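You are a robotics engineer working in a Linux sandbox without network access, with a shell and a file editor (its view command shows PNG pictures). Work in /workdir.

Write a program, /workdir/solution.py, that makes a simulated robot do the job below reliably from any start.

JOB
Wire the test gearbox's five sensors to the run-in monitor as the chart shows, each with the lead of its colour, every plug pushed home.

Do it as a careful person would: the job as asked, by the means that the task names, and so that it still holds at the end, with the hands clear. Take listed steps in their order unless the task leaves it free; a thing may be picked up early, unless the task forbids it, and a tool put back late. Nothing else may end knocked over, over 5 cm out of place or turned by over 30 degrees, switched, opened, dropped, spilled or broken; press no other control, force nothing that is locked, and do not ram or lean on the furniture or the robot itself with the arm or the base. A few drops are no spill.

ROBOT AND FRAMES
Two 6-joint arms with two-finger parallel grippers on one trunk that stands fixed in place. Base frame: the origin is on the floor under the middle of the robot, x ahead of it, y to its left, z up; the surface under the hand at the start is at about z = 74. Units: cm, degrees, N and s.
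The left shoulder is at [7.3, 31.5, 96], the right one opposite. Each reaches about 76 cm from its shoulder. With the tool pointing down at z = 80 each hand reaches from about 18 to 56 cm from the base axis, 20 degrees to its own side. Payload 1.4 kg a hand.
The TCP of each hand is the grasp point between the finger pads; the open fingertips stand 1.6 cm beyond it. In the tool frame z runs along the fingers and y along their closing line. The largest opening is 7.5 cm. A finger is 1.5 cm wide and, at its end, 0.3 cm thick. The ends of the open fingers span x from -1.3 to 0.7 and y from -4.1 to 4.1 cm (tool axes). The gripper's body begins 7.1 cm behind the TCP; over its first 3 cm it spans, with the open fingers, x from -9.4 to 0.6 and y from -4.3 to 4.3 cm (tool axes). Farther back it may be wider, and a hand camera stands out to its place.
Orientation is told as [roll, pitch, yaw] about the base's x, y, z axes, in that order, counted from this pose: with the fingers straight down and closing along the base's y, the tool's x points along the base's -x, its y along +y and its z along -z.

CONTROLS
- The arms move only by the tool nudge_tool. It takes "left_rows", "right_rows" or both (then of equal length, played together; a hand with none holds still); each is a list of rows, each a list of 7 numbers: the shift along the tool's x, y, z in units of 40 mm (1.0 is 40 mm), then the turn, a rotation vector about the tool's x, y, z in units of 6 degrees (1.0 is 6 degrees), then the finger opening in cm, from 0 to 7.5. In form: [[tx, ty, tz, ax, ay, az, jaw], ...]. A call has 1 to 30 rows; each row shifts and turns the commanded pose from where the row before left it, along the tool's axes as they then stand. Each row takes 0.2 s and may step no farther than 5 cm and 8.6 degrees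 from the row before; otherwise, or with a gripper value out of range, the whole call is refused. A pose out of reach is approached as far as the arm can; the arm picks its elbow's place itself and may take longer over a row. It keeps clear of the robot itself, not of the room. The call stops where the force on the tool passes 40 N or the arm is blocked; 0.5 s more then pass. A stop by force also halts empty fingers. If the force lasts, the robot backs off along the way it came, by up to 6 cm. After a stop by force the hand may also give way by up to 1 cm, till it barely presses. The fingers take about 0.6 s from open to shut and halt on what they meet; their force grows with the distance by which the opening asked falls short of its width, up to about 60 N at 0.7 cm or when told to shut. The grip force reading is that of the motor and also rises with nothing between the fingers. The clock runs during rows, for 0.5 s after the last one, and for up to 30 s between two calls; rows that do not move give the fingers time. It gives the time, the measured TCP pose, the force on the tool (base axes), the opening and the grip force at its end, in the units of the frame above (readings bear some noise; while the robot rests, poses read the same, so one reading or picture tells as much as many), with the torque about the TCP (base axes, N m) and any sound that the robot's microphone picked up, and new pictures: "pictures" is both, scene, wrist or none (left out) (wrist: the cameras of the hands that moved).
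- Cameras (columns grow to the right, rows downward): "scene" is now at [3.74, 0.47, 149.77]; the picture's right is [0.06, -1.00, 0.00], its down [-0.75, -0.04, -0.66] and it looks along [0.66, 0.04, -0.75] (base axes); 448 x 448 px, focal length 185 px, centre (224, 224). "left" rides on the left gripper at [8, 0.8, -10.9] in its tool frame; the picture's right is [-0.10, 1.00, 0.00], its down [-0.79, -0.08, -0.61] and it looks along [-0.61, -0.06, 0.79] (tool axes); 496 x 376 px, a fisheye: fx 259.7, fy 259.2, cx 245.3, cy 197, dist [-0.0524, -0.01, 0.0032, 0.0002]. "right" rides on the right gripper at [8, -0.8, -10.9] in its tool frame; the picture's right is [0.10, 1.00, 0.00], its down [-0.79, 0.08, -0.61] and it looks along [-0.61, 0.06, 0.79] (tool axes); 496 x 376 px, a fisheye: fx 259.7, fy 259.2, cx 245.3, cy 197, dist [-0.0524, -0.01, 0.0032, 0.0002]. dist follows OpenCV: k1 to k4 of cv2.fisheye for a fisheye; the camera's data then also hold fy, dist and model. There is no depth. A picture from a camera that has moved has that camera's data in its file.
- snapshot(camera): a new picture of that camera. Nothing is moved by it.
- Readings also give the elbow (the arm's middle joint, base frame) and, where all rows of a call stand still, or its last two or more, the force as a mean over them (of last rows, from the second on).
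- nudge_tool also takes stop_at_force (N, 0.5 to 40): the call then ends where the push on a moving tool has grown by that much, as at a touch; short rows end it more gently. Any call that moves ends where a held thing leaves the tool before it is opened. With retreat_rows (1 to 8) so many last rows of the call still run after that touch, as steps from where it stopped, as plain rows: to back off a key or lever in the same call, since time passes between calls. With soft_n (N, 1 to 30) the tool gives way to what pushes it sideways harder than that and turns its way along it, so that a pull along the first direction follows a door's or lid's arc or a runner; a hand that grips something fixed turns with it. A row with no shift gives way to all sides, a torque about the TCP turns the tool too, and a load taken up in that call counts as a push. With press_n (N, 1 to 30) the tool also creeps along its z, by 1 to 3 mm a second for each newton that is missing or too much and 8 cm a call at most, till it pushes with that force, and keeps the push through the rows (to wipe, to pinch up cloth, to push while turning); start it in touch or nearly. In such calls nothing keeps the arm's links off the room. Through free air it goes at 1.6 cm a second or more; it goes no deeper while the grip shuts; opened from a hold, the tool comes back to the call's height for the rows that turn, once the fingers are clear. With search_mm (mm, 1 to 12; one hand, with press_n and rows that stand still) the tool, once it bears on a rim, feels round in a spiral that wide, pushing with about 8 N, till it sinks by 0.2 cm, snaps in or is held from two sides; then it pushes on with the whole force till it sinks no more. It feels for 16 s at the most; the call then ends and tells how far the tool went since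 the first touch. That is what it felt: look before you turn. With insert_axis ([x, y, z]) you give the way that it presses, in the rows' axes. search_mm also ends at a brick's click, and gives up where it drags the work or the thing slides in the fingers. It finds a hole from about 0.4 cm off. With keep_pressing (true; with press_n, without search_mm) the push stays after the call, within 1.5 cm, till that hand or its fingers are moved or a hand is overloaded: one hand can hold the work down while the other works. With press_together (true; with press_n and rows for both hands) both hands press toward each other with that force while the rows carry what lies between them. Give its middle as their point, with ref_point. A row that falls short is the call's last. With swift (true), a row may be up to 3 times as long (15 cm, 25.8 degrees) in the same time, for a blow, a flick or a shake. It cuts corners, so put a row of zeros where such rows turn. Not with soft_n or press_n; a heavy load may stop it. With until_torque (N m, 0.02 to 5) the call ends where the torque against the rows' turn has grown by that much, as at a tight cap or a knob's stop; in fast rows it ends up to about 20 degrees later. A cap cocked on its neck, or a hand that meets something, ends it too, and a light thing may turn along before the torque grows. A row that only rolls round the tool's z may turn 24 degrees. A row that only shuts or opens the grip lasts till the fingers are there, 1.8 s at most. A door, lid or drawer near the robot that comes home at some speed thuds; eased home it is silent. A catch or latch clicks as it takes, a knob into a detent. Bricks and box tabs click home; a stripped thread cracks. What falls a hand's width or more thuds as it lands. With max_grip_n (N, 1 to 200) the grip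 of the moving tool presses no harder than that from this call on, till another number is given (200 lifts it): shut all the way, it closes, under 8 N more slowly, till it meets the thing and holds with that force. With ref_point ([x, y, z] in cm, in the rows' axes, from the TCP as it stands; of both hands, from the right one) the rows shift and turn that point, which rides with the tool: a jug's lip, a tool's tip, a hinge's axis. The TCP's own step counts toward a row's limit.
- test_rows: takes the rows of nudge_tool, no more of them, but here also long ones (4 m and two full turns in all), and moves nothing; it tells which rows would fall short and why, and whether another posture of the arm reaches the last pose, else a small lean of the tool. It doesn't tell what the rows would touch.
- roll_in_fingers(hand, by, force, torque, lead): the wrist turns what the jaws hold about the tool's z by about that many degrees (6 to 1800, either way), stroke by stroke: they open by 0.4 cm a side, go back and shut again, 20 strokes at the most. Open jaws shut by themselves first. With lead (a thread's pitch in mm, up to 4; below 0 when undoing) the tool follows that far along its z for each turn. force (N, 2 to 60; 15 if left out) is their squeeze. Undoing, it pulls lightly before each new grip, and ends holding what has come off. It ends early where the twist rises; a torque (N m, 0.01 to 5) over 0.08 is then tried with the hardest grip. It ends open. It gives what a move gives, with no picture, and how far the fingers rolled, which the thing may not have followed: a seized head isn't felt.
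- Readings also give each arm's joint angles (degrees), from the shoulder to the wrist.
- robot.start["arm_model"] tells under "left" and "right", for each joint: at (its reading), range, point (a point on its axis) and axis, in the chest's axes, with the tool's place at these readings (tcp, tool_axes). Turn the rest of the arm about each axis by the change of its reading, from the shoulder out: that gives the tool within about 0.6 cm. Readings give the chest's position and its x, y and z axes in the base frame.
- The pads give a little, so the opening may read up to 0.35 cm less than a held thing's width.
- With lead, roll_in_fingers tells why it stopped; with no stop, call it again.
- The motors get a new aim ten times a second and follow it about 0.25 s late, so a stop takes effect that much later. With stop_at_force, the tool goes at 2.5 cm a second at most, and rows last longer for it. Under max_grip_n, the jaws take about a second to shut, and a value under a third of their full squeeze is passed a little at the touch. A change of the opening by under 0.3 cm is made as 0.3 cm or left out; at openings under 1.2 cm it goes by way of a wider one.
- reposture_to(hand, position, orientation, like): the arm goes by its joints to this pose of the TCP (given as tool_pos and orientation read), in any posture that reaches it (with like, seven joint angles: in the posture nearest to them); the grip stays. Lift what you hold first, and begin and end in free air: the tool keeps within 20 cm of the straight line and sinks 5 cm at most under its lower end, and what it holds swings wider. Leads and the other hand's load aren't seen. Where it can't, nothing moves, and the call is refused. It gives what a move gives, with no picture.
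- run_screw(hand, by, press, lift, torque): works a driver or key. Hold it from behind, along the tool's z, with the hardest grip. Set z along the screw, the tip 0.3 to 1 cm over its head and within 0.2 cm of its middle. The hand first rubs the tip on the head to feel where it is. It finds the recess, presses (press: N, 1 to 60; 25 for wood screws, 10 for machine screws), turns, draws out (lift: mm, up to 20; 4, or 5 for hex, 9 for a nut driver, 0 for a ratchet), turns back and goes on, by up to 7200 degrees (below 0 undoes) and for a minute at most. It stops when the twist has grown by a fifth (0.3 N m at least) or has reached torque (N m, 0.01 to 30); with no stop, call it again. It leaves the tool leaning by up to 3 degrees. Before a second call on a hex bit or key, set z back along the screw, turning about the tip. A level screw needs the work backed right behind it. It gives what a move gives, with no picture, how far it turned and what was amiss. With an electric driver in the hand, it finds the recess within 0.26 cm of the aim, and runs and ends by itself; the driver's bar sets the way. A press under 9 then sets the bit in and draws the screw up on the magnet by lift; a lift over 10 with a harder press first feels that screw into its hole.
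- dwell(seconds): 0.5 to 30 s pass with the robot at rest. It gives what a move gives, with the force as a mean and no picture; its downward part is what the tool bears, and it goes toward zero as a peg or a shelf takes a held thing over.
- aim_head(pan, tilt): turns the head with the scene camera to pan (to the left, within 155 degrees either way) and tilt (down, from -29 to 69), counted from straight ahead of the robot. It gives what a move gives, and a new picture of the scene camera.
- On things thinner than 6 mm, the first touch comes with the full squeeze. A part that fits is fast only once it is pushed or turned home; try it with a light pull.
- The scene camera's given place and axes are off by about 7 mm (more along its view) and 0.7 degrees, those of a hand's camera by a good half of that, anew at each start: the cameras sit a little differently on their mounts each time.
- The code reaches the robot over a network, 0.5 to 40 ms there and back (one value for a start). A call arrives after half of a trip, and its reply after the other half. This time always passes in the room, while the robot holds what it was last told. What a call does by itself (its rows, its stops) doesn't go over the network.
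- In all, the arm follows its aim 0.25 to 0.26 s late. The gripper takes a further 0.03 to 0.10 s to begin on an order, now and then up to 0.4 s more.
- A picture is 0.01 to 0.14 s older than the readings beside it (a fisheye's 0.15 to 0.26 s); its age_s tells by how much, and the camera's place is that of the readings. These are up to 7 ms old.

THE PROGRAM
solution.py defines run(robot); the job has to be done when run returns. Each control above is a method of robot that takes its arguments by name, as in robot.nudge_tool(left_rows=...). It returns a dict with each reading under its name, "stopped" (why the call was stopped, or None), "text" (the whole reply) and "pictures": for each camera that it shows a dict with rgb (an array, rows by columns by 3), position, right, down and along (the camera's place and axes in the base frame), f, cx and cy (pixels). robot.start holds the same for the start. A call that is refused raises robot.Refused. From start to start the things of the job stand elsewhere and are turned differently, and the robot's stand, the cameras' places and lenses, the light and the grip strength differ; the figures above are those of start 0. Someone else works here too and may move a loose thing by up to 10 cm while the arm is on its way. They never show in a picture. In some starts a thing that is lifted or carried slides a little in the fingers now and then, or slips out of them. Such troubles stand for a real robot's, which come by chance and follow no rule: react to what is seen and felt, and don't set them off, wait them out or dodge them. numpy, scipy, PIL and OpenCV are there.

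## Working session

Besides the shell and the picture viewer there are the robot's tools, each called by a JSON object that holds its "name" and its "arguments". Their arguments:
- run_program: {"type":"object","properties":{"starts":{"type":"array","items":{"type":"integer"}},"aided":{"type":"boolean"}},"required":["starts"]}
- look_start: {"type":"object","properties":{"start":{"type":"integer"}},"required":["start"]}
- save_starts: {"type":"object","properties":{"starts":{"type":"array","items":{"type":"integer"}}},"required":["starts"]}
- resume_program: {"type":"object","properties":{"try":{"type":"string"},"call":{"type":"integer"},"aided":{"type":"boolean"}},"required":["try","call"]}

Start 0 reads:
time: 0.0
left_tool_pos: [26.85, 58.62, 88.53]
left_orientation: [0.6, -0.5, 1.0]
left_contact_force: [0.4, -0.9, 0.5]
left_ft_torque: [0.01, 0.04, -0.02]
left_gripper_width: 7.5
left_grasp_force: 0.0
left_joint angles: [-48.6, 26.3, 0.0, 93.8, 59.1, 90.1, -47.6]
left_elbow: [15.01, 40.31, 119.7]
right_tool_pos: [39.77, -30.03, 88.29]
right_orientation: [0.9, -0.3, 0.4]
right_contact_force: [-0.4, -0.2, 0.0]
right_ft_torque: [0.01, -0.02, 0.01]
right_gripper_width: 7.5
right_grasp_force: 0.1
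right_joint angles: [-0.4, 26.8, 0.0, 93.7, 59.3, 89.1, -0.8]
right_elbow: [19.89, -30.09, 119.6]
chest position: [0.01, -0.01, 96.0]
chest axes: [[1.0, 0.0, 0.0], [0.0, 1.0, 0.0], [0.0, 0.0, 1.0]]
head pan, tilt: [3.2, 48.8]
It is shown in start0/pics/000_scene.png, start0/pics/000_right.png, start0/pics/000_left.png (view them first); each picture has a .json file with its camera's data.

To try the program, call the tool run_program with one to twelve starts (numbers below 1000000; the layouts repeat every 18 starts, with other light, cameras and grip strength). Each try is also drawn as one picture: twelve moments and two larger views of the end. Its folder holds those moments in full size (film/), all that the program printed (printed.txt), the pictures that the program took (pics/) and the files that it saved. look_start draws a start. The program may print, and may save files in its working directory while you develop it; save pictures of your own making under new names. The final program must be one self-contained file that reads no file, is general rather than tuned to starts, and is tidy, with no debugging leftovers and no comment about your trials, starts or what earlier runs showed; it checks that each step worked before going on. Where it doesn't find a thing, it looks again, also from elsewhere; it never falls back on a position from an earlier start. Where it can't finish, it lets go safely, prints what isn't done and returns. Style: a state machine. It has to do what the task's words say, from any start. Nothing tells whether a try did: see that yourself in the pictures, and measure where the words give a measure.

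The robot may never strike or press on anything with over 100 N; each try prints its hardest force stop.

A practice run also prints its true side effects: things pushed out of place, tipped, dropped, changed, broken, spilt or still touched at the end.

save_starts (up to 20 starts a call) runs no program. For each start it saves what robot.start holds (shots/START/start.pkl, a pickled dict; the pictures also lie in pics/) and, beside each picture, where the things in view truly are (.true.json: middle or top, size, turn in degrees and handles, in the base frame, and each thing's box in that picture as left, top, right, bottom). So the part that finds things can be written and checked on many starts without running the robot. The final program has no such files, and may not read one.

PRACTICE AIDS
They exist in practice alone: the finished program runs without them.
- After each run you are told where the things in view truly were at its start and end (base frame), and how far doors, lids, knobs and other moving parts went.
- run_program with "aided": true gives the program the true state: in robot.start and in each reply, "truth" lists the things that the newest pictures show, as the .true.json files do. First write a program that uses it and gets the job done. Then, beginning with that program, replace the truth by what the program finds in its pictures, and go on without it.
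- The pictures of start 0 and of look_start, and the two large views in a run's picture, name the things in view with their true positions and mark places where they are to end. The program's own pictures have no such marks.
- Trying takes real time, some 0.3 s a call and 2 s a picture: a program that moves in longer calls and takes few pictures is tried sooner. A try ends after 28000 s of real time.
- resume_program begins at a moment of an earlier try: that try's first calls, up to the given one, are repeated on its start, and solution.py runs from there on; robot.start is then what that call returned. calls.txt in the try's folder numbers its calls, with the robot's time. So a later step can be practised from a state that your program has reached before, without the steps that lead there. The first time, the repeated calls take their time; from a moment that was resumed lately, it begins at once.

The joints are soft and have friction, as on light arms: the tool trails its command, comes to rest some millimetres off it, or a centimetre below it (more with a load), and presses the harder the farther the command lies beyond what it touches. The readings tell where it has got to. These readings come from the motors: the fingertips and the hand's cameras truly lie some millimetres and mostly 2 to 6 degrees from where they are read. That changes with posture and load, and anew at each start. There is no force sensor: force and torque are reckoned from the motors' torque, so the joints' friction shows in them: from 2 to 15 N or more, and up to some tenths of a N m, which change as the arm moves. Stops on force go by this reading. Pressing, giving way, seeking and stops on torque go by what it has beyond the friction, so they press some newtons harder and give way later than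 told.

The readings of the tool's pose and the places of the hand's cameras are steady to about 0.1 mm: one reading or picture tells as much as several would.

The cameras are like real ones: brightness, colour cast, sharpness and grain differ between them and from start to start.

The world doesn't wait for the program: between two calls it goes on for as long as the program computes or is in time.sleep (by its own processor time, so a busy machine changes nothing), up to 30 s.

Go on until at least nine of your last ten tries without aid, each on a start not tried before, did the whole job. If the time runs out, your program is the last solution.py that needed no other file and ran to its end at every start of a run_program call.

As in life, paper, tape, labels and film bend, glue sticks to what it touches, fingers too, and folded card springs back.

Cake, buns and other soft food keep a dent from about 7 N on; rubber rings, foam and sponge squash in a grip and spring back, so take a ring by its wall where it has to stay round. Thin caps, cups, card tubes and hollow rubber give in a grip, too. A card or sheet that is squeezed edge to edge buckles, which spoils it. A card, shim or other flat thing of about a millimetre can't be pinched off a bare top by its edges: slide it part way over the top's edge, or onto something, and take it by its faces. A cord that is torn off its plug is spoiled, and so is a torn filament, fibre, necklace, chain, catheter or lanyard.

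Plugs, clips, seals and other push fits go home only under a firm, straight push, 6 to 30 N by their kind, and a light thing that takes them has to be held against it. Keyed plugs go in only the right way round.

```bash
cd /workdir; ls -laR . | head -50; cat start0/pics/*.json; nproc; free -g; python3 -V; pip list 2>/dev/null
```

```text
.:
total 16
drwxr-xr-x  4 agent agent 4096 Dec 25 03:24 .
drwxr-xr-x 22 root  root  4096 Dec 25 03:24 ..
drwxr-xr-x  2 agent agent 4096 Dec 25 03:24 pics
drwxr-xr-x  3 agent agent 4096 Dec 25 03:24 start0

./pics:
total 8
drwxr-xr-x 2 agent agent 4096 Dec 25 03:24 .
drwxr-xr-x 4 agent agent 4096 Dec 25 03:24 ..

./start0:
total 12
drwxr-xr-x 3 agent agent 4096 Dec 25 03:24 .
drwxr-xr-x 4 agent agent 4096 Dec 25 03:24 ..
drwxr-xr-x 2 agent agent 4096 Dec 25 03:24 pics

./start0/pics:
total 780
drwxr-xr-x 2 agent agent   4096 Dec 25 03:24 .
drwxr-xr-x 3 agent agent   4096 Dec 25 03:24 ..
-rw-r--r-- 1 agent agent    267 Jan  1  1970 000_left.json
-rw-r--r-- 1 agent agent 223311 Jan  1  1970 000_left.png
-rw-r--r-- 1 agent agent    269 Jan  1  1970 000_right.json
-rw-r--r-- 1 agent agent 236653 Jan  1  1970 000_right.png
-rw-r--r-- 1 agent agent    190 Jan  1  1970 000_scene.json
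-rw-r--r-- 1 agent agent 312345 Jan  1  1970 000_scene.png
{"position": [18.73, 59.13, 99.37], "right": [0.0793, 0.9968, 0.0125], "down": [0.783, -0.0701, 0.6181], "along": [0.617, -0.0392, -0.786], "f": 259.7, "cx": 245.3, "cy": 197.0, "fy": 259.2, "dist": [-0.0524, -0.01, 0.0032, 0.0002], "model": "fisheye", "age_s": 0.18}{"position": [31.8, -31.03, 99.19], "right": [-0.1052, 0.9943, 0.015], "down": [0.7829, 0.0735, 0.6179], "along": [0.6133, 0.0768, -0.7861], "f": 259.7, "cx": 245.3, "cy": 197.0, "fy": 259.2, "dist": [-0.0524, -0.01, 0.0032, 0.0002], "model": "fisheye", "age_s": 0.198}{"position": [3.74, 0.47, 149.77], "right": [0.0558, -0.9984, 0.0], "down": [-0.751, -0.042, -0.659], "along": [0.658, 0.0368, -0.7521], "f": 184.9, "cx": 224.0, "cy": 224.0, "age_s": 0.102}2
               total        used        free      shared  buff/cache   available
Mem:               3           0           3           0           0           3
Swap:              0           0           0
Python 3.13.15
```

View /workdir/start0/pics/000_scene.png

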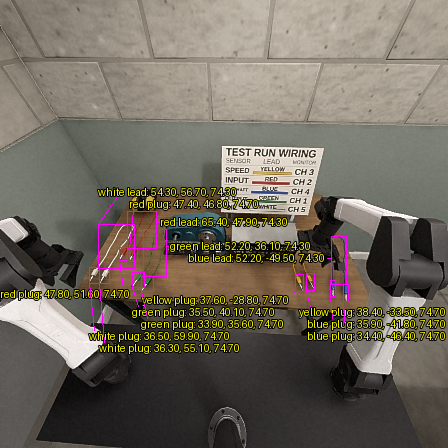

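View /workdir/start0/pics/000_right.png

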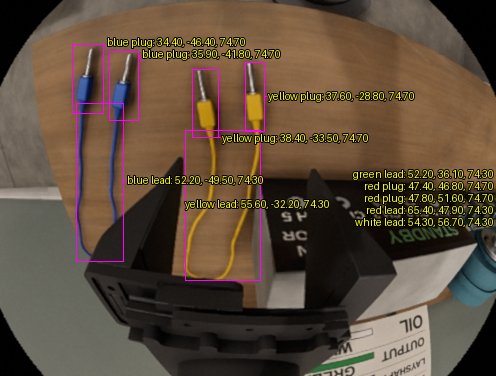

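View /workdir/start0/pics/000_left.png

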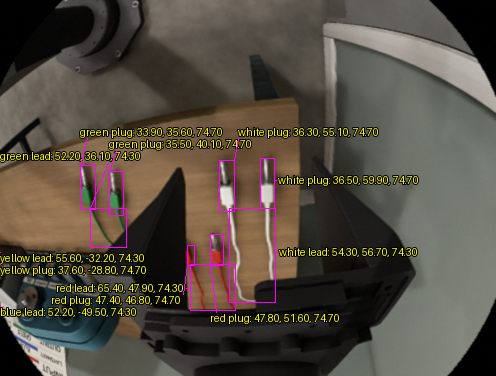

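{"name": "save_starts", "arguments": {"starts": [0,1,2,3,4,5,6,7,8,9,10,11,12,13,14,15,16,17]}}

```text
shots/0: start.pkl, pics/000_scene.true.json, pics/000_right.true.json, pics/000_left.true.json
shots/1: start.pkl, pics/000_scene.true.json, pics/000_right.true.json, pics/000_left.true.json
shots/2: start.pkl, pics/000_scene.true.json, pics/000_right.true.json, pics/000_left.true.json
shots/3: start.pkl, pics/000_scene.true.json, pics/000_right.true.json, pics/000_left.true.json
shots/4: start.pkl, pics/000_scene.true.json, pics/000_right.true.json, pics/000_left.true.json
shots/5: start.pkl, pics/000_scene.true.json, pics/000_right.true.json, pics/000_left.true.json
shots/6: start.pkl, pics/000_scene.true.json, pics/000_right.true.json, pics/000_left.true.json
shots/7: start.pkl, pics/000_scene.true.json, pics/000_right.true.json, pics/000_left.true.json
shots/8: start.pkl, pics/000_scene.true.json, pics/000_right.true.json, pics/000_left.true.json
shots/9: start.pkl, pics/000_scene.true.json, pics/000_right.true.json, pics/000_left.true.json
shots/10: start.pkl, pics/000_scene.true.json, pics/000_right.true.json, pics/000_left.true.json
shots/11: start.pkl, pics/000_scene.true.json, pics/000_right.true.json, pics/000_left.true.json
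shots/12: start.pkl, pics/000_scene.true.json, pics/000_right.true.json, pics/000_left.true.json
shots/13: start.pkl, pics/000_scene.true.json, pics/000_right.true.json, pics/000_left.true.json
shots/14: start.pkl, pics/000_scene.true.json, pics/000_right.true.json, pics/000_left.true.json
shots/15: start.pkl, pics/000_scene.true.json, pics/000_right.true.json, pics/000_left.true.json
shots/16: start.pkl, pics/000_scene.true.json, pics/000_right.true.json, pics/000_left.true.json
shots/17: start.pkl, pics/000_scene.true.json, pics/000_right.true.json, pics/000_left.true.json
```

{"name": "look_start", "arguments": {"start": 1}}

```text
time: 0.0
left_tool_pos: [39.83, 30.39, 88.27]
left_orientation: [0.5, -0.4, -0.3]
left_contact_force: [1.1, 0.2, -0.2]
left_ft_torque: [0.0, -0.01, -0.01]
left_gripper_width: 7.49
left_grasp_force: 0.1
left_joint angles: [-0.4, 26.8, 0.0, 93.7, 59.2, 90.5, -0.6]
left_elbow: [19.88, 30.1, 119.6]
right_tool_pos: [39.75, -29.58, 88.23]
right_orientation: [0.8, -0.2, 1.1]
right_contact_force: [-0.4, -0.8, 0.0]
right_ft_torque: [-0.01, -0.02, 0.02]
right_gripper_width: 7.49
right_grasp_force: 0.1
right_joint angles: [0.4, 26.8, 0.0, 93.7, 59.2, 89.2, -0.7]
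right_elbow: [19.9, -29.91, 119.59]
chest position: [0.01, 0.02, 96.01]
chest axes: [[1.0, 0.0, 0.0], [0.0, 1.0, 0.0], [0.0, 0.0, 1.0]]
head pan, tilt: [3.6, 53.4]
pictures: runs/002_start1/pics/000_scene.png, runs/002_start1/pics/000_right.png, runs/002_start1/pics/000_left.png
```

View /workdir/runs/002_start1/pics/000_scene.png

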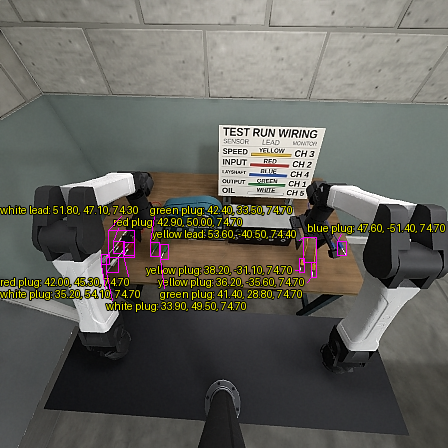

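```bash
cd /workdir; mkdir -p v; cat > crop.py <<'E'
import pickle, cv2, numpy as np
ims=[]
for i in range(18):
    s=pickle.load(open(f'shots/{i}/start.pkl','rb'))
    im=s['pictures']['scene']['rgb'][110:320,70:380]
    im=cv2.resize(im,None,fx=2.5,fy=2.5,interpolation=cv2.INTER_CUBIC)
    im=cv2.putText(im.copy(),str(i),(5,25),0,1,(255,255,0),2)
    ims.append(im)
    print(i,s['left_tool_pos'],s['right_tool_pos'],s['head pan, tilt'],s['pictures']['scene']['position'],s['pictures']['scene']['f'],s['pictures']['left']['f'],s['chest position'])
for k in range(3):
    g=np.vstack([np.hstack(ims[k*6+r*2:k*6+r*2+2]) for r in range(3)])
    cv2.imwrite(f'v/sc{k}.png',g[...,::-1])
E
python3 crop.py
```

```text
0 [26.85, 58.62, 88.53] [39.77, -30.03, 88.29] [3.2, 48.8] [  3.74   0.47 149.77] 184.9 259.7 [0.01, -0.01, 96.0]
1 [39.83, 30.39, 88.27] [39.75, -29.58, 88.23] [3.6, 53.4] [  3.25   0.49 149.11] 187.2 259.7 [0.01, 0.02, 96.01]
2 [26.77, 58.76, 88.01] [39.84, -30.06, 88.38] [7.0, 65.7] [  1.68   0.76 147.58] 178.6 259.7 [-0.0, 0.02, 95.98]
3 [39.76, 29.72, 88.28] [39.66, -30.19, 88.28] [-0.9, 57.0] [ 2.8300e+00 -1.1000e-01  1.4863e+02] 205.9 259.7 [-0.01, 0.02, 96.0]
4 [24.47, 60.35, 88.17] [39.67, -30.57, 88.23] [4.2, 55.4] [  3.31   0.59 148.4 ] 194.7 259.7 [-0.0, -0.01, 96.0]
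5 [39.77, 30.04, 88.57] [39.66, -29.6, 88.29] [2.0, 57.8] [  2.74   0.25 148.53] 188.6 259.7 [0.01, 0.0, 95.99]
6 [39.8, 30.34, 88.26] [39.15, -29.99, 88.32] [4.4, 53.5] [  3.23   0.59 149.1 ] 172.0 259.7 [-0.02, 0.01, 95.99]
7 [39.72, 30.18, 88.3] [39.74, -29.79, 88.3] [2.9, 52.6] [  3.34   0.4  149.21] 232.6 259.7 [0.0, -0.01, 96.0]
8 [39.71, 29.87, 88.22] [39.66, -29.8, 88.28] [1.9, 52.7] [  3.34   0.25 149.21] 172.1 259.7 [0.01, -0.0, 96.0]
9 [26.6, 58.4, 88.47] [39.65, -29.96, 88.27] [1.5, 61.1] [  2.33   0.18 148.11] 226.4 259.7 [-0.01, 0.02, 96.01]
10 [24.28, 59.83, 88.87] [39.71, -29.85, 88.21] [5.5, 54.4] [  3.11   0.74 148.97] 220.5 259.7 [-0.0, -0.0, 95.99]
11 [26.95, 58.74, 88.21] [39.65, -30.15, 88.33] [1.1, 54.3] [3.1600e+00 1.4000e-01 1.4899e+02] 206.4 259.7 [0.0, 0.0, 95.99]
12 [39.65, 30.01, 88.18] [39.73, -30.46, 88.27] [7.8, 58.1] [  2.64   0.99 148.48] 199.5 259.7 [0.02, -0.01, 95.99]
13 [26.58, 58.6, 88.61] [39.63, -29.58, 88.23] [5.3, 57.0] [  2.82   0.68 148.63] 223.5 259.7 [-0.02, 0.02, 96.01]
14 [26.71, 58.59, 88.42] [39.8, -30.2, 88.33] [4.7, 50.2] [  3.57   0.67 149.56] 207.1 259.7 [-0.0, 0.01, 96.0]
15 [39.7, 29.91, 88.51] [39.72, -29.54, 88.28] [0.6, 53.8] [3.2100e+00 9.0000e-02 1.4905e+02] 184.2 259.7 [-0.01, -0.01, 96.0]
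16 [39.69, 30.04, 88.22] [39.71, -29.8, 88.27] [9.2, 59.5] [  2.44   1.14 148.31] 216.1 259.7 [0.01, -0.02, 96.01]
17 [39.63, 29.74, 88.72] [39.79, -29.86, 88.23] [1.1, 47.5] [  3.87   0.16 149.95] 217.8 259.7 [-0.02, -0.02, 96.01]
```

View /workdir/v/sc0.png

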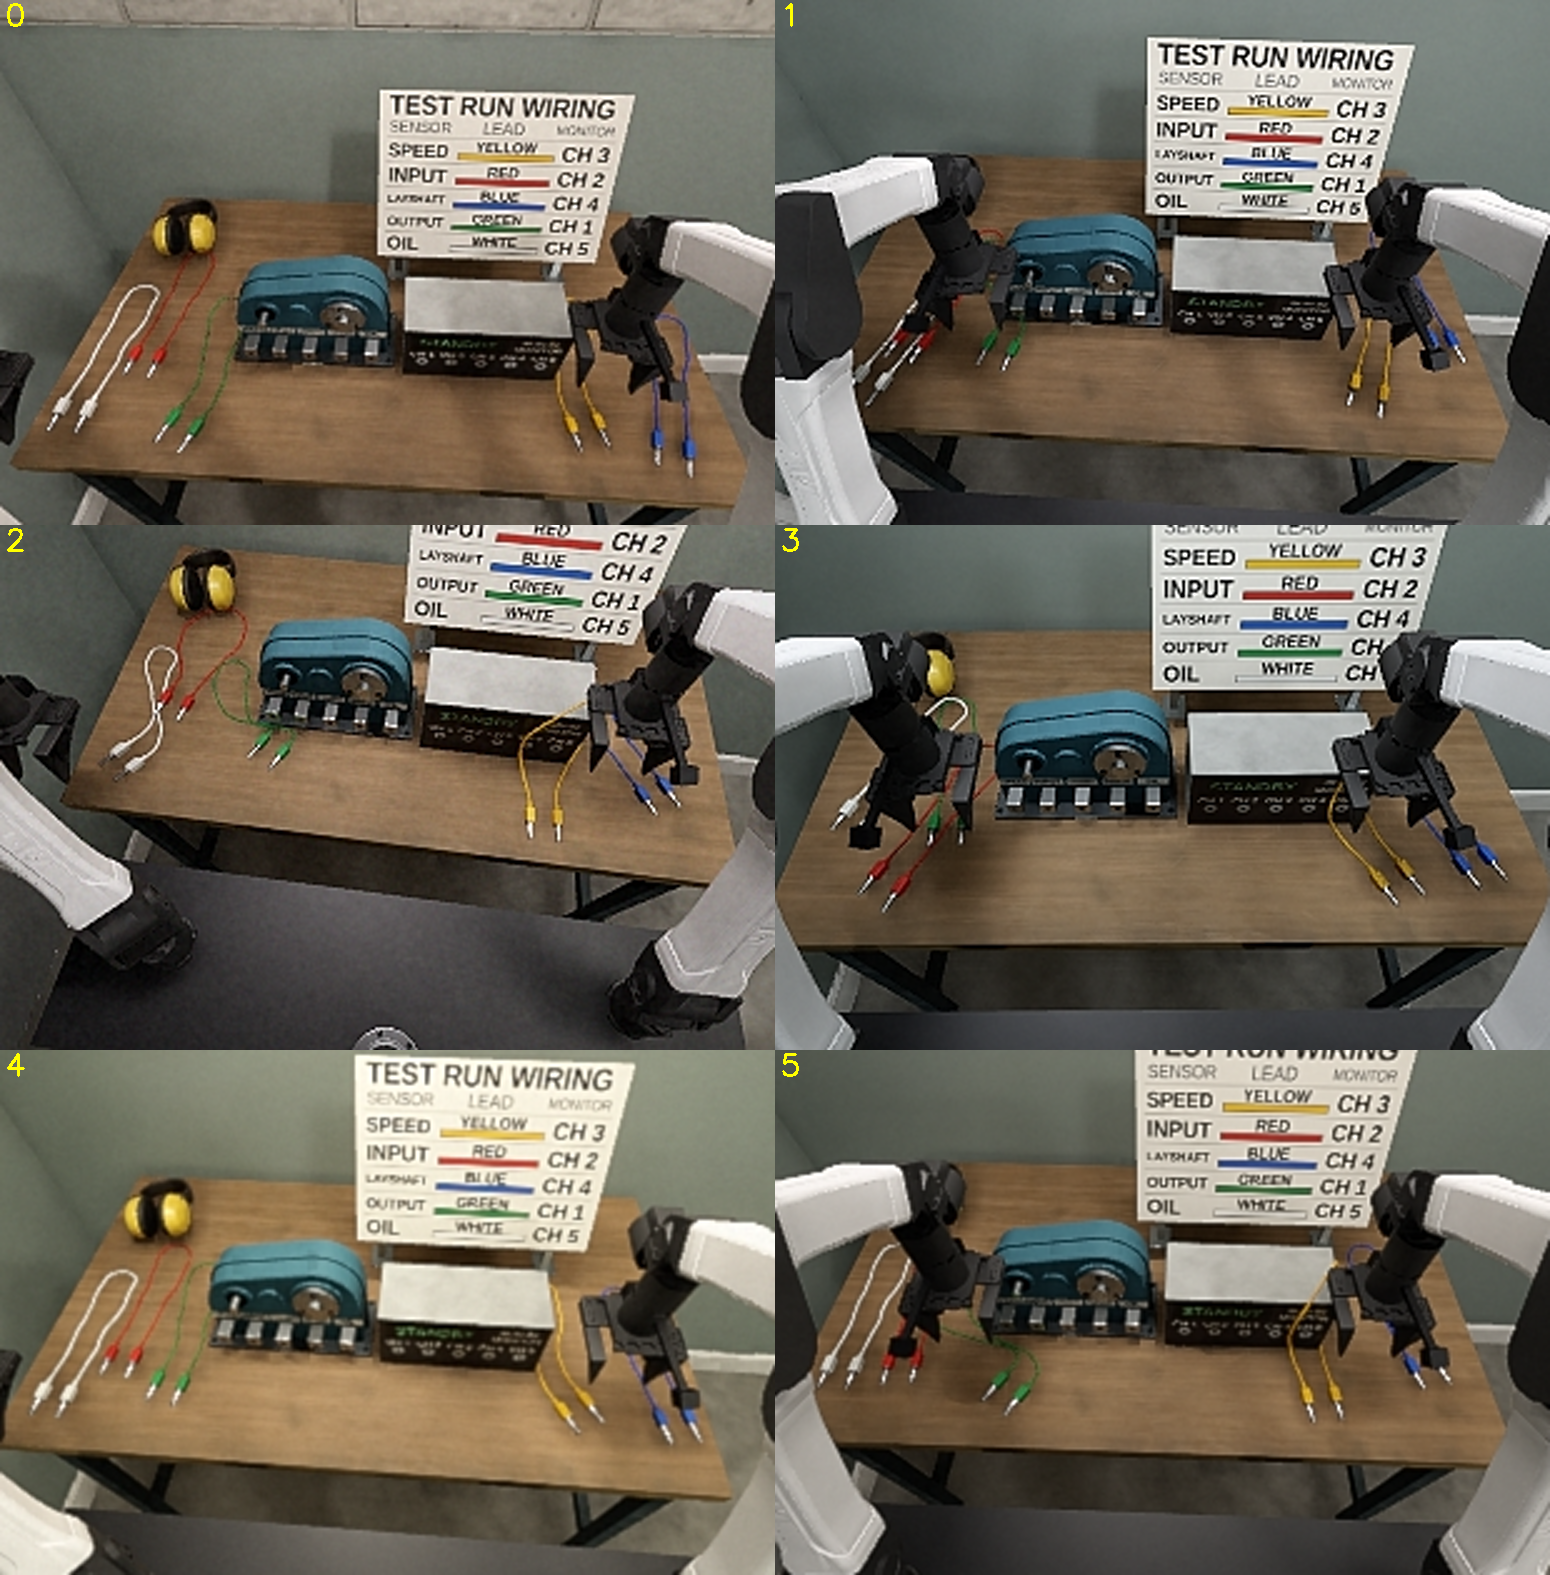

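View /workdir/v/sc1.png

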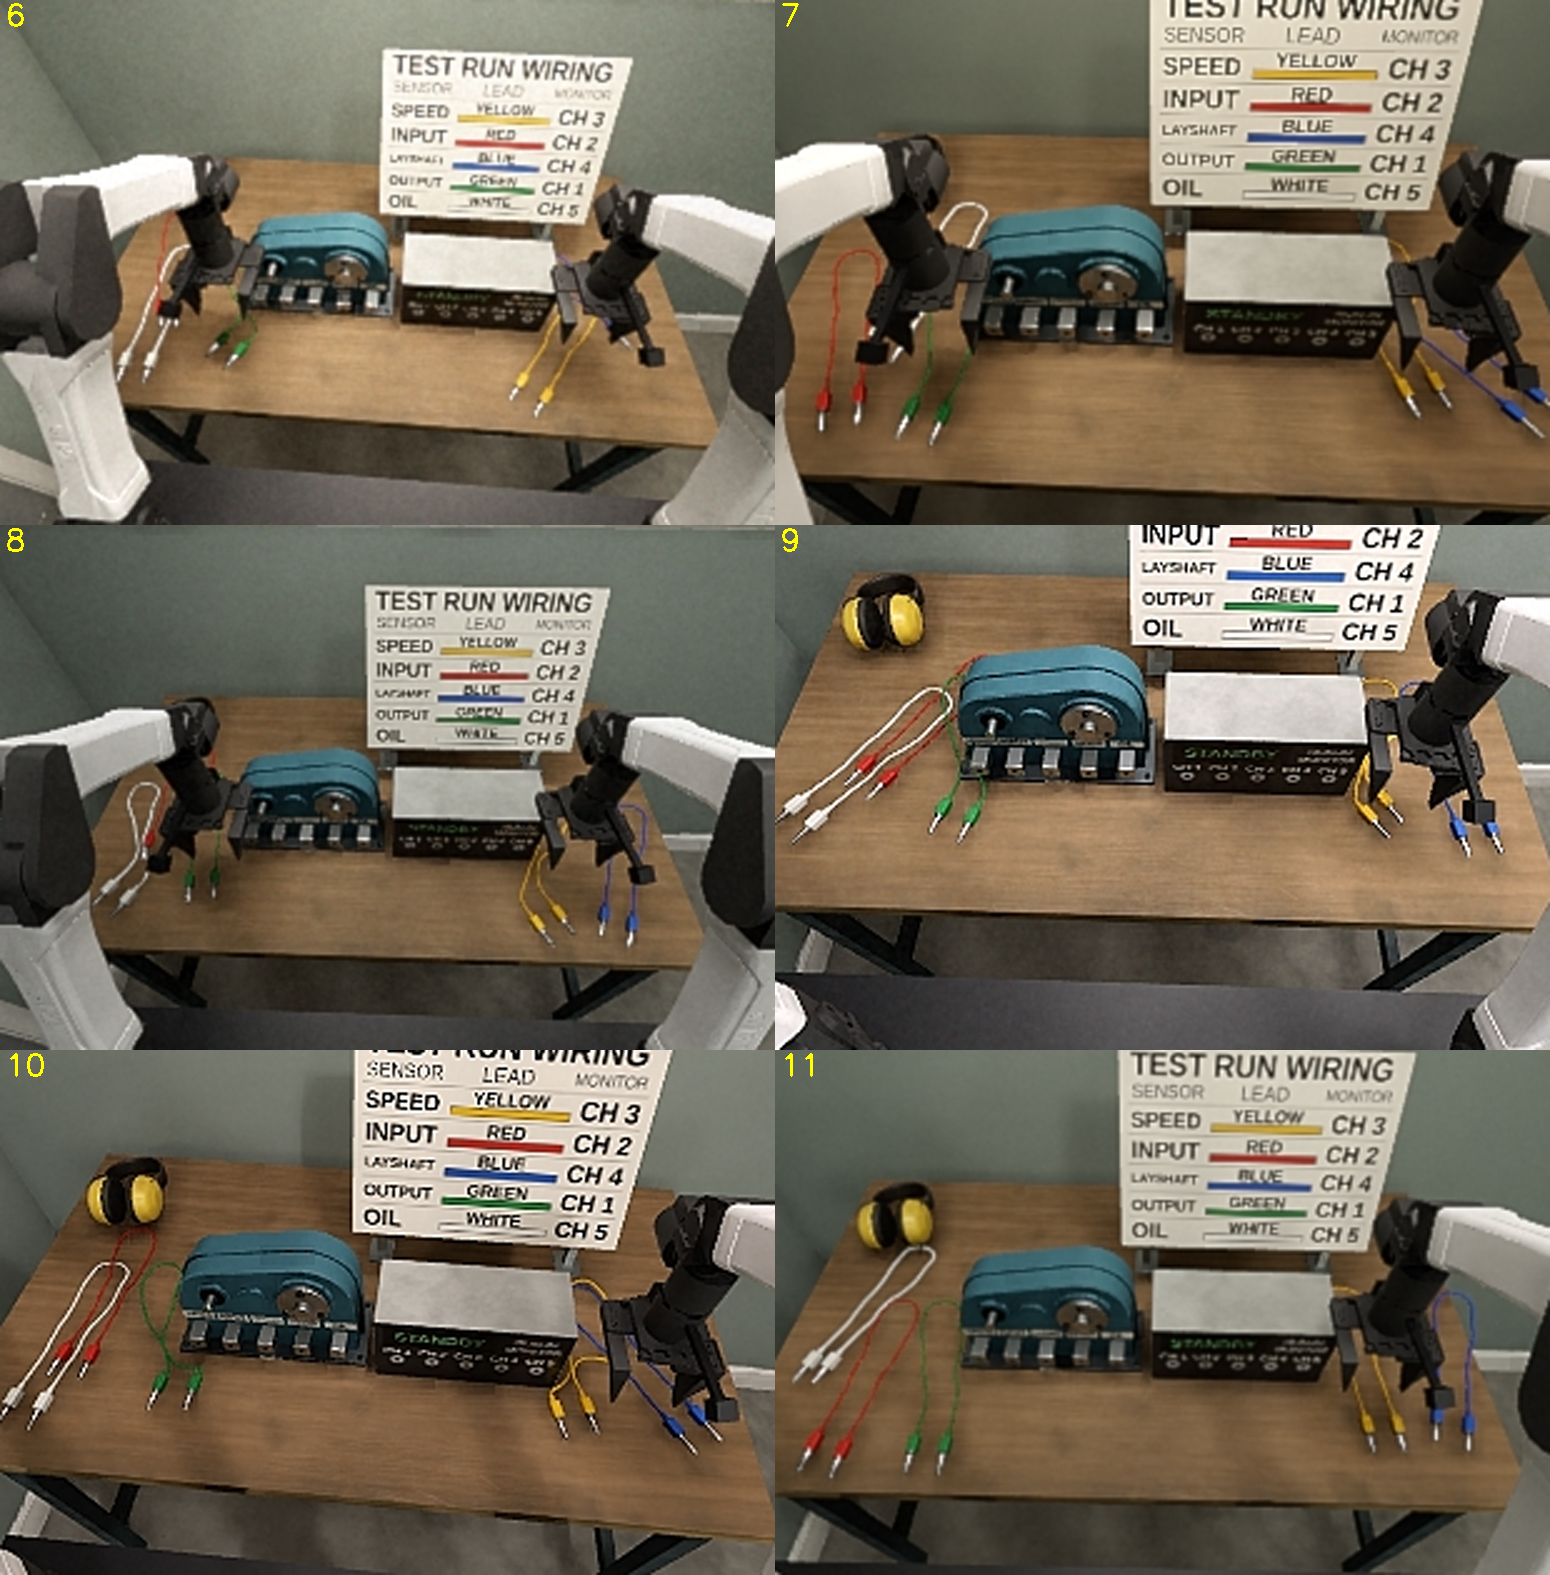

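View /workdir/v/sc2.png

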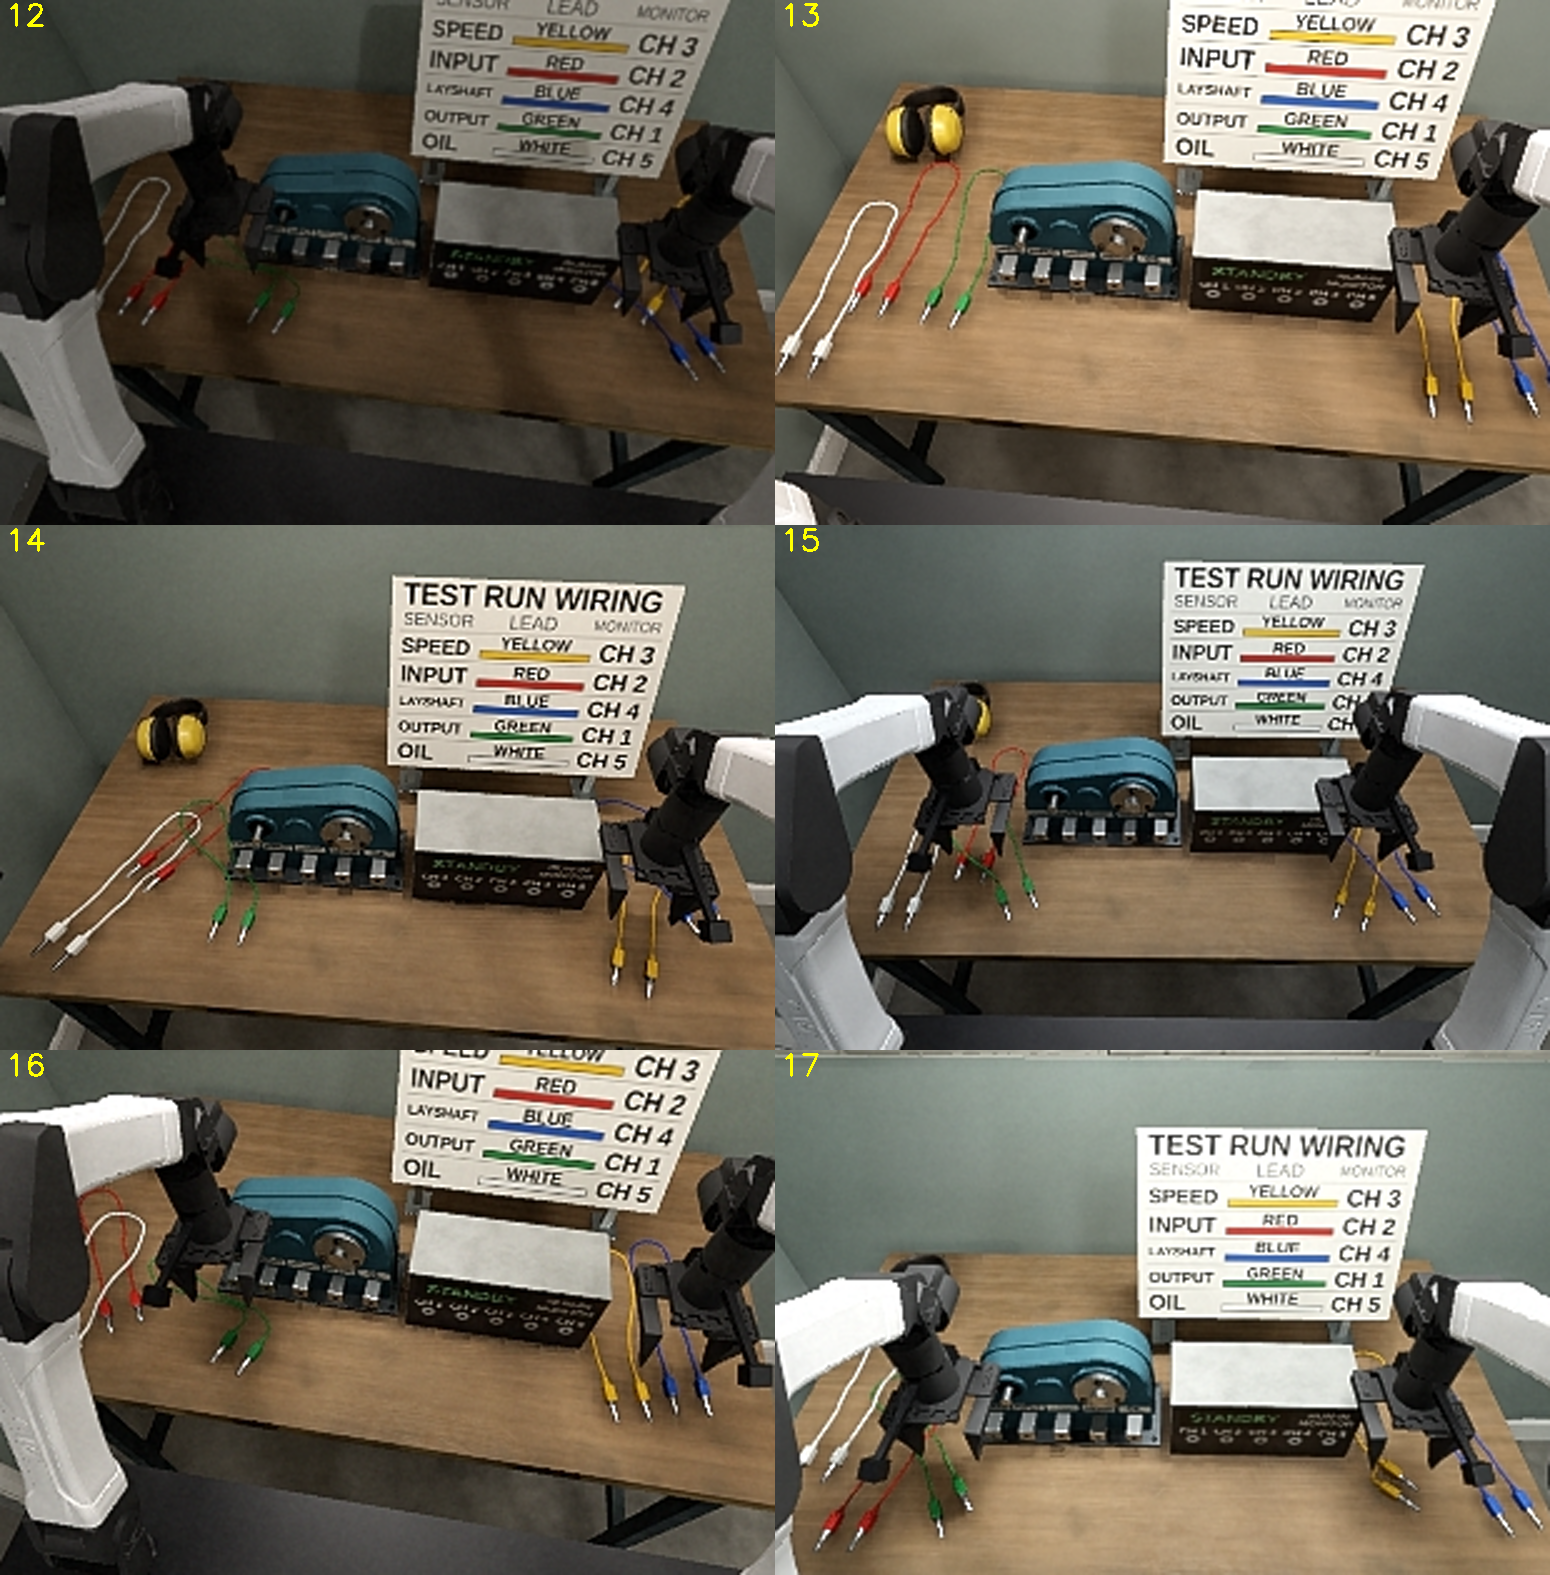

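```bash
cd /workdir; python3 -c "
import json
for i in range(18):
    t=json.load(open(f'shots/{i}/pics/000_scene.true.json'))['things']
    print(i,' | '.join(f\"{x['name'][0]} {x['centre'][0]:.0f},{x['centre'][1]:.0f},{x['centre'][2]:.1f} y{x['yaw']:.0f} t{x['tilt']}\" for x in t if 'plug' in x['name']), set(x['name'] for x in t if 'plug' not in x['name'] and 'lead' not in x['name']))
"
```

```text
0 y 38,-29,74.7 y-81 t90 | y 38,-34,74.7 y-81 t90 | r 48,52,74.7 y-94 t90 | r 47,47,74.7 y-94 t90 | b 36,-42,74.7 y-108 t90 | b 34,-46,74.7 y-108 t90 | g 36,40,74.7 y-109 t90 | g 34,36,74.7 y-109 t90 | w 36,60,74.7 y-92 t90 | w 36,55,74.7 y-92 t90 set()
1 y 38,-31,74.7 y-113 t90 | y 36,-36,74.7 y-110 t90 | r 43,50,74.7 y-108 t90 | r 42,45,74.7 y-106 t90 | b 47,-48,74.7 y-89 t89 | b 48,-51,74.7 y-81 t90 | g 42,34,74.7 y-102 t90 | g 41,29,74.7 y-103 t90 | w 35,54,74.7 y-105 t90 | w 34,50,74.7 y-105 t90 set()
2 y 35,-20,74.7 y-89 t90 | y 35,-25,74.7 y-89 t90 | r 51,52,74.8 y-101 t90 | r 50,47,74.7 y-101 t90 | b 42,-41,74.7 y-61 t90 | b 44,-46,74.7 y-61 t90 | g 44,31,74.7 y-113 t90 | g 42,26,74.7 y-113 t90 | w 38,57,74.7 y-125 t90 | w 36,53,74.7 y-125 t90 set()
3 y 36,-34,74.7 y-66 t90 | y 38,-39,74.7 y-66 t90 | r 38,44,74.7 y-115 t90 | r 35,40,74.7 y-111 t90 | b 39,-48,74.7 y-71 t90 | b 40,-52,74.7 y-71 t90 | g 46,37,74.8 y-88 t89 | g 47,32,74.7 y-86 t90 | w 50,52,74.7 y-110 t90 | w 47,48,74.7 y-110 t90 set()
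4 y 39,-27,74.7 y-61 t90 | y 41,-31,74.7 y-61 t90 | r 45,55,74.7 y-93 t90 | r 44,50,74.7 y-93 t90 | b 39,-43,74.7 y-80 t90 | b 40,-47,74.7 y-80 t90 | g 40,44,74.7 y-97 t90 | g 39,40,74.7 y-97 t90 | w 36,64,74.7 y-92 t90 | w 36,59,74.7 y-92 t90 set()
5 y 37,-24,74.7 y-84 t90 | y 37,-29,74.7 y-84 t90 | r 41,48,74.7 y-86 t90 | r 41,44,74.7 y-86 t90 | b 43,-43,74.7 y-78 t90 | b 44,-48,74.7 y-78 t90 | g 38,29,74.7 y-120 t90 | g 36,25,74.7 y-120 t90 | w 40,59,74.7 y-91 t90 | w 40,54,74.7 y-91 t90 set()
6 y 36,-22,74.7 y-124 t90 | y 33,-26,74.7 y-124 t90 | r 46,49,74.7 y-66 t88 | r 47,46,74.7 y-76 t89 | b 48,-43,74.7 y-59 t90 | b 50,-47,74.7 y-59 t90 | g 40,36,74.7 y-116 t90 | g 38,31,74.7 y-116 t90 | w 34,51,74.7 y-87 t90 | w 35,47,74.7 y-88 t90 set()
7 y 42,-31,74.7 y-73 t90 | y 43,-36,74.7 y-73 t90 | r 36,50,74.7 y-74 t90 | r 38,46,74.7 y-74 t90 | b 39,-46,74.7 y-52 t90 | b 42,-50,74.7 y-52 t90 | g 36,38,74.7 y-97 t90 | g 35,34,74.7 y-97 t90 | w 48,47,74.8 y-101 t91 | w 47,43,74.7 y-101 t90 set()
8 y 33,-27,74.7 y-64 t90 | y 35,-31,74.7 y-64 t90 | r 49,51,74.7 y-88 t90 | r 49,46,74.7 y-88 t90 | b 35,-38,74.7 y-112 t90 | b 34,-42,74.7 y-112 t90 | g 40,39,74.7 y-78 t90 | g 40,34,74.7 y-78 t90 | w 38,55,74.7 y-114 t90 | w 36,51,74.7 y-114 t90 set()
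9 y 43,-31,74.7 y-56 t90 | y 46,-34,74.7 y-61 t90 | r 50,48,74.7 y-119 t90 | r 48,44,74.7 y-120 t90 | b 41,-44,74.7 y-83 t90 | b 42,-48,74.7 y-83 t90 | g 42,34,74.7 y-105 t90 | g 41,30,74.7 y-105 t90 | w 42,57,74.7 y-124 t90 | w 40,53,74.7 y-122 t90 set()
10 y 42,-23,74.7 y-77 t90 | y 44,-28,74.7 y-77 t90 | r 45,56,74.7 y-98 t90 | r 45,51,74.7 y-91 t90 | b 41,-40,74.7 y-59 t90 | b 44,-44,74.7 y-60 t90 | g 41,38,74.7 y-96 t90 | g 42,33,74.7 y-92 t90 | w 37,60,74.7 y-94 t90 | w 36,55,74.7 y-94 t90 set()
11 y 38,-34,74.7 y-88 t90 | y 39,-38,74.7 y-88 t90 | r 34,51,74.7 y-96 t90 | r 33,46,74.7 y-95 t90 | b 41,-45,74.7 y-109 t90 | b 39,-49,74.7 y-109 t90 | g 34,36,74.7 y-90 t90 | g 34,31,74.7 y-90 t90 | w 48,58,74.7 y-109 t90 | w 48,54,74.7 y-109 t90 set()
12 y 50,-32,74.7 y-123 t90 | y 48,-36,74.7 y-123 t90 | r 38,51,74.7 y-104 t90 | r 37,46,74.7 y-104 t90 | b 39,-41,74.7 y-66 t90 | b 41,-45,74.7 y-66 t90 | g 40,28,74.7 y-106 t90 | g 38,24,74.7 y-106 t90 | w 36,61,74.7 y-94 t90 | w 35,56,74.7 y-94 t90 set()
13 y 36,-34,74.7 y-94 t90 | y 36,-39,74.7 y-94 t90 | r 45,52,74.7 y-95 t90 | r 45,47,74.7 y-95 t90 | b 38,-48,74.7 y-82 t90 | b 38,-52,74.7 y-82 t90 | g 44,40,74.7 y-98 t90 | g 44,35,74.7 y-98 t90 | w 34,58,74.7 y-91 t90 | w 34,53,74.7 y-91 t90 set()
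14 y 38,-31,74.7 y-107 t90 | y 37,-35,74.7 y-107 t90 | r 50,48,74.7 y-121 t90 | r 48,44,74.7 y-121 t90 | b 47,-44,74.7 y-69 t90 | b 49,-48,74.7 y-69 t90 | g 40,31,74.7 y-95 t90 | g 40,26,74.7 y-95 t90 | w 36,57,74.7 y-114 t90 | w 34,52,74.7 y-114 t90 set()
15 y 37,-30,74.7 y-117 t90 | y 35,-35,74.7 y-117 t90 | r 44,38,74.7 y-93 t90 | r 44,33,74.7 y-93 t90 | b 37,-42,74.7 y-71 t90 | b 38,-46,74.7 y-71 t90 | g 36,28,74.7 y-63 t90 | g 39,24,74.7 y-63 t90 | w 35,48,74.7 y-91 t90 | w 35,44,74.7 y-91 t90 set()
16 y 39,-27,74.7 y-78 t90 | y 40,-31,74.7 y-78 t90 | r 41,53,74.7 y-57 t90 | r 44,49,74.7 y-57 t90 | b 42,-36,74.7 y-83 t90 | b 42,-40,74.7 y-83 t90 | g 39,33,74.7 y-108 t90 | g 37,28,74.7 y-108 t90 | w 34,61,74.7 y-98 t90 | w 33,56,74.7 y-98 t90 set()
17 y 41,-34,74.7 y-40 t90 | y 44,-35,74.7 y-47 t90 | r 34,50,74.7 y-101 t90 | r 34,45,74.7 y-103 t90 | b 38,-48,74.7 y-78 t90 | b 40,-52,74.7 y-78 t90 | g 36,34,74.7 y-62 t90 | g 40,31,74.7 y-54 t90 | w 45,58,74.7 y-94 t90 | w 45,53,74.7 y-99 t90 set()
```

```bash
cd /workdir; cat > base.py <<'E'
import numpy as np, cv2, pickle, time
from scipy.spatial.transform import Rotation as Rot
R0 = np.diag([-1.,1,-1])
def rpy(r,p,y): return Rot.from_euler('xyz',[r,p,y],degrees=True).as_matrix()@R0
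def pose(rep,h): return np.array(rep[h+'_tool_pos'],float), rpy(*rep[h+'_orientation'])
def rows_between(p0,Ra,p1,Rb,jaw,step=3.0,turn=7.0,nmin=1):
    rv=Rot.from_matrix(Ra.T@Rb).as_rotvec(degrees=True)
    n=int(max(nmin,np.ceil(np.linalg.norm(p1-p0)/step),np.ceil(np.linalg.norm(rv)/turn)))
    rows=[];R=Ra.copy()
    for i in range(n):
        d=R.T@(p1-p0)/n
        rows.append([*map(float,d/4),*map(float,rv/n/6),float(jaw)])
        R=R@Rot.from_rotvec(rv/n,degrees=True).as_matrix()
    return rows
E
cat > solution.py <<'E'
import numpy as np, cv2, pickle, time
from scipy.spatial.transform import Rotation as Rot
R0 = np.diag([-1.,1,-1])
def rpy(r,p,y): return Rot.from_euler('xyz',[r,p,y],degrees=True).as_matrix()@R0
def pose(rep,h): return np.array(rep[h+'_tool_pos'],float), rpy(*rep[h+'_orientation'])
def rows_between(p0,Ra,p1,Rb,jaw,step=3.0,turn=7.0,nmin=1):
    rv=Rot.from_matrix(Ra.T@Rb).as_rotvec(degrees=True)
    n=int(max(nmin,np.ceil(np.linalg.norm(p1-p0)/step),np.ceil(np.linalg.norm(rv)/turn)))
    rows=[];R=Ra.copy()
    for i in range(n):
        d=R.T@(p1-p0)/n
        rows.append([*map(float,d/4),*map(float,rv/n/6),float(jaw)])
        R=R@Rot.from_rotvec(rv/n,degrees=True).as_matrix()
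    return rows
def run(robot):
    import os; print(os.getcwd(), os.listdir('.'), os.path.exists('/workdir/base.py'))
    st={'r':robot.start}; log=[]
    def go(h,p,o,jaw=7.5,pic=None):
        p0,Ra=pose(st['r'],h)
        kw={h+'_rows':rows_between(p0,Ra,np.array(p,float),rpy(*o),jaw)}
        if pic: kw['pictures']=pic
        t=time.time()
        r=robot.nudge_tool(**kw); st['r']=r; log.append(r)
        print(h,p,o,'->',r[h+'_tool_pos'],r[h+'_orientation'],r[h+'_contact_force'],r[h+'_joint angles'],r['stopped'],r['time'],round(time.time()-t,2))
        return r
    go('left',[35,15,86],[0,-20,0],pic='wrist')
    r=go('left',[35,15,86],[0,-20,0]); print(r['text'])
    go('left',[35,15,86],[0,-20,0])
    go('left',[42,15,80],[0,-30,0],pic='wrist')
    r=go('left',[42,22,80],[0,-30,0],pic='wrist'); print(r.get('truth'))
    go('left',[42,9,80],[0,-30,0],pic='wrist')
    go('left',[42,9,80],[0,-30,0],jaw=1.5,pic='wrist')
    go('left',[35,30,88],[0,0,0])
    go('right',[35,-15,86],[0,-20,0],pic='wrist')
    go('right',[42,-15,80],[0,-30,0],pic='wrist')
    go('right',[42,-8,80],[0,-30,0],pic='both')
    r=robot.snapshot(camera='right'); print(r.keys()); log.append(r)
    pickle.dump(log,open('log.pkl','wb'))
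E
```

```text
(no output)
```

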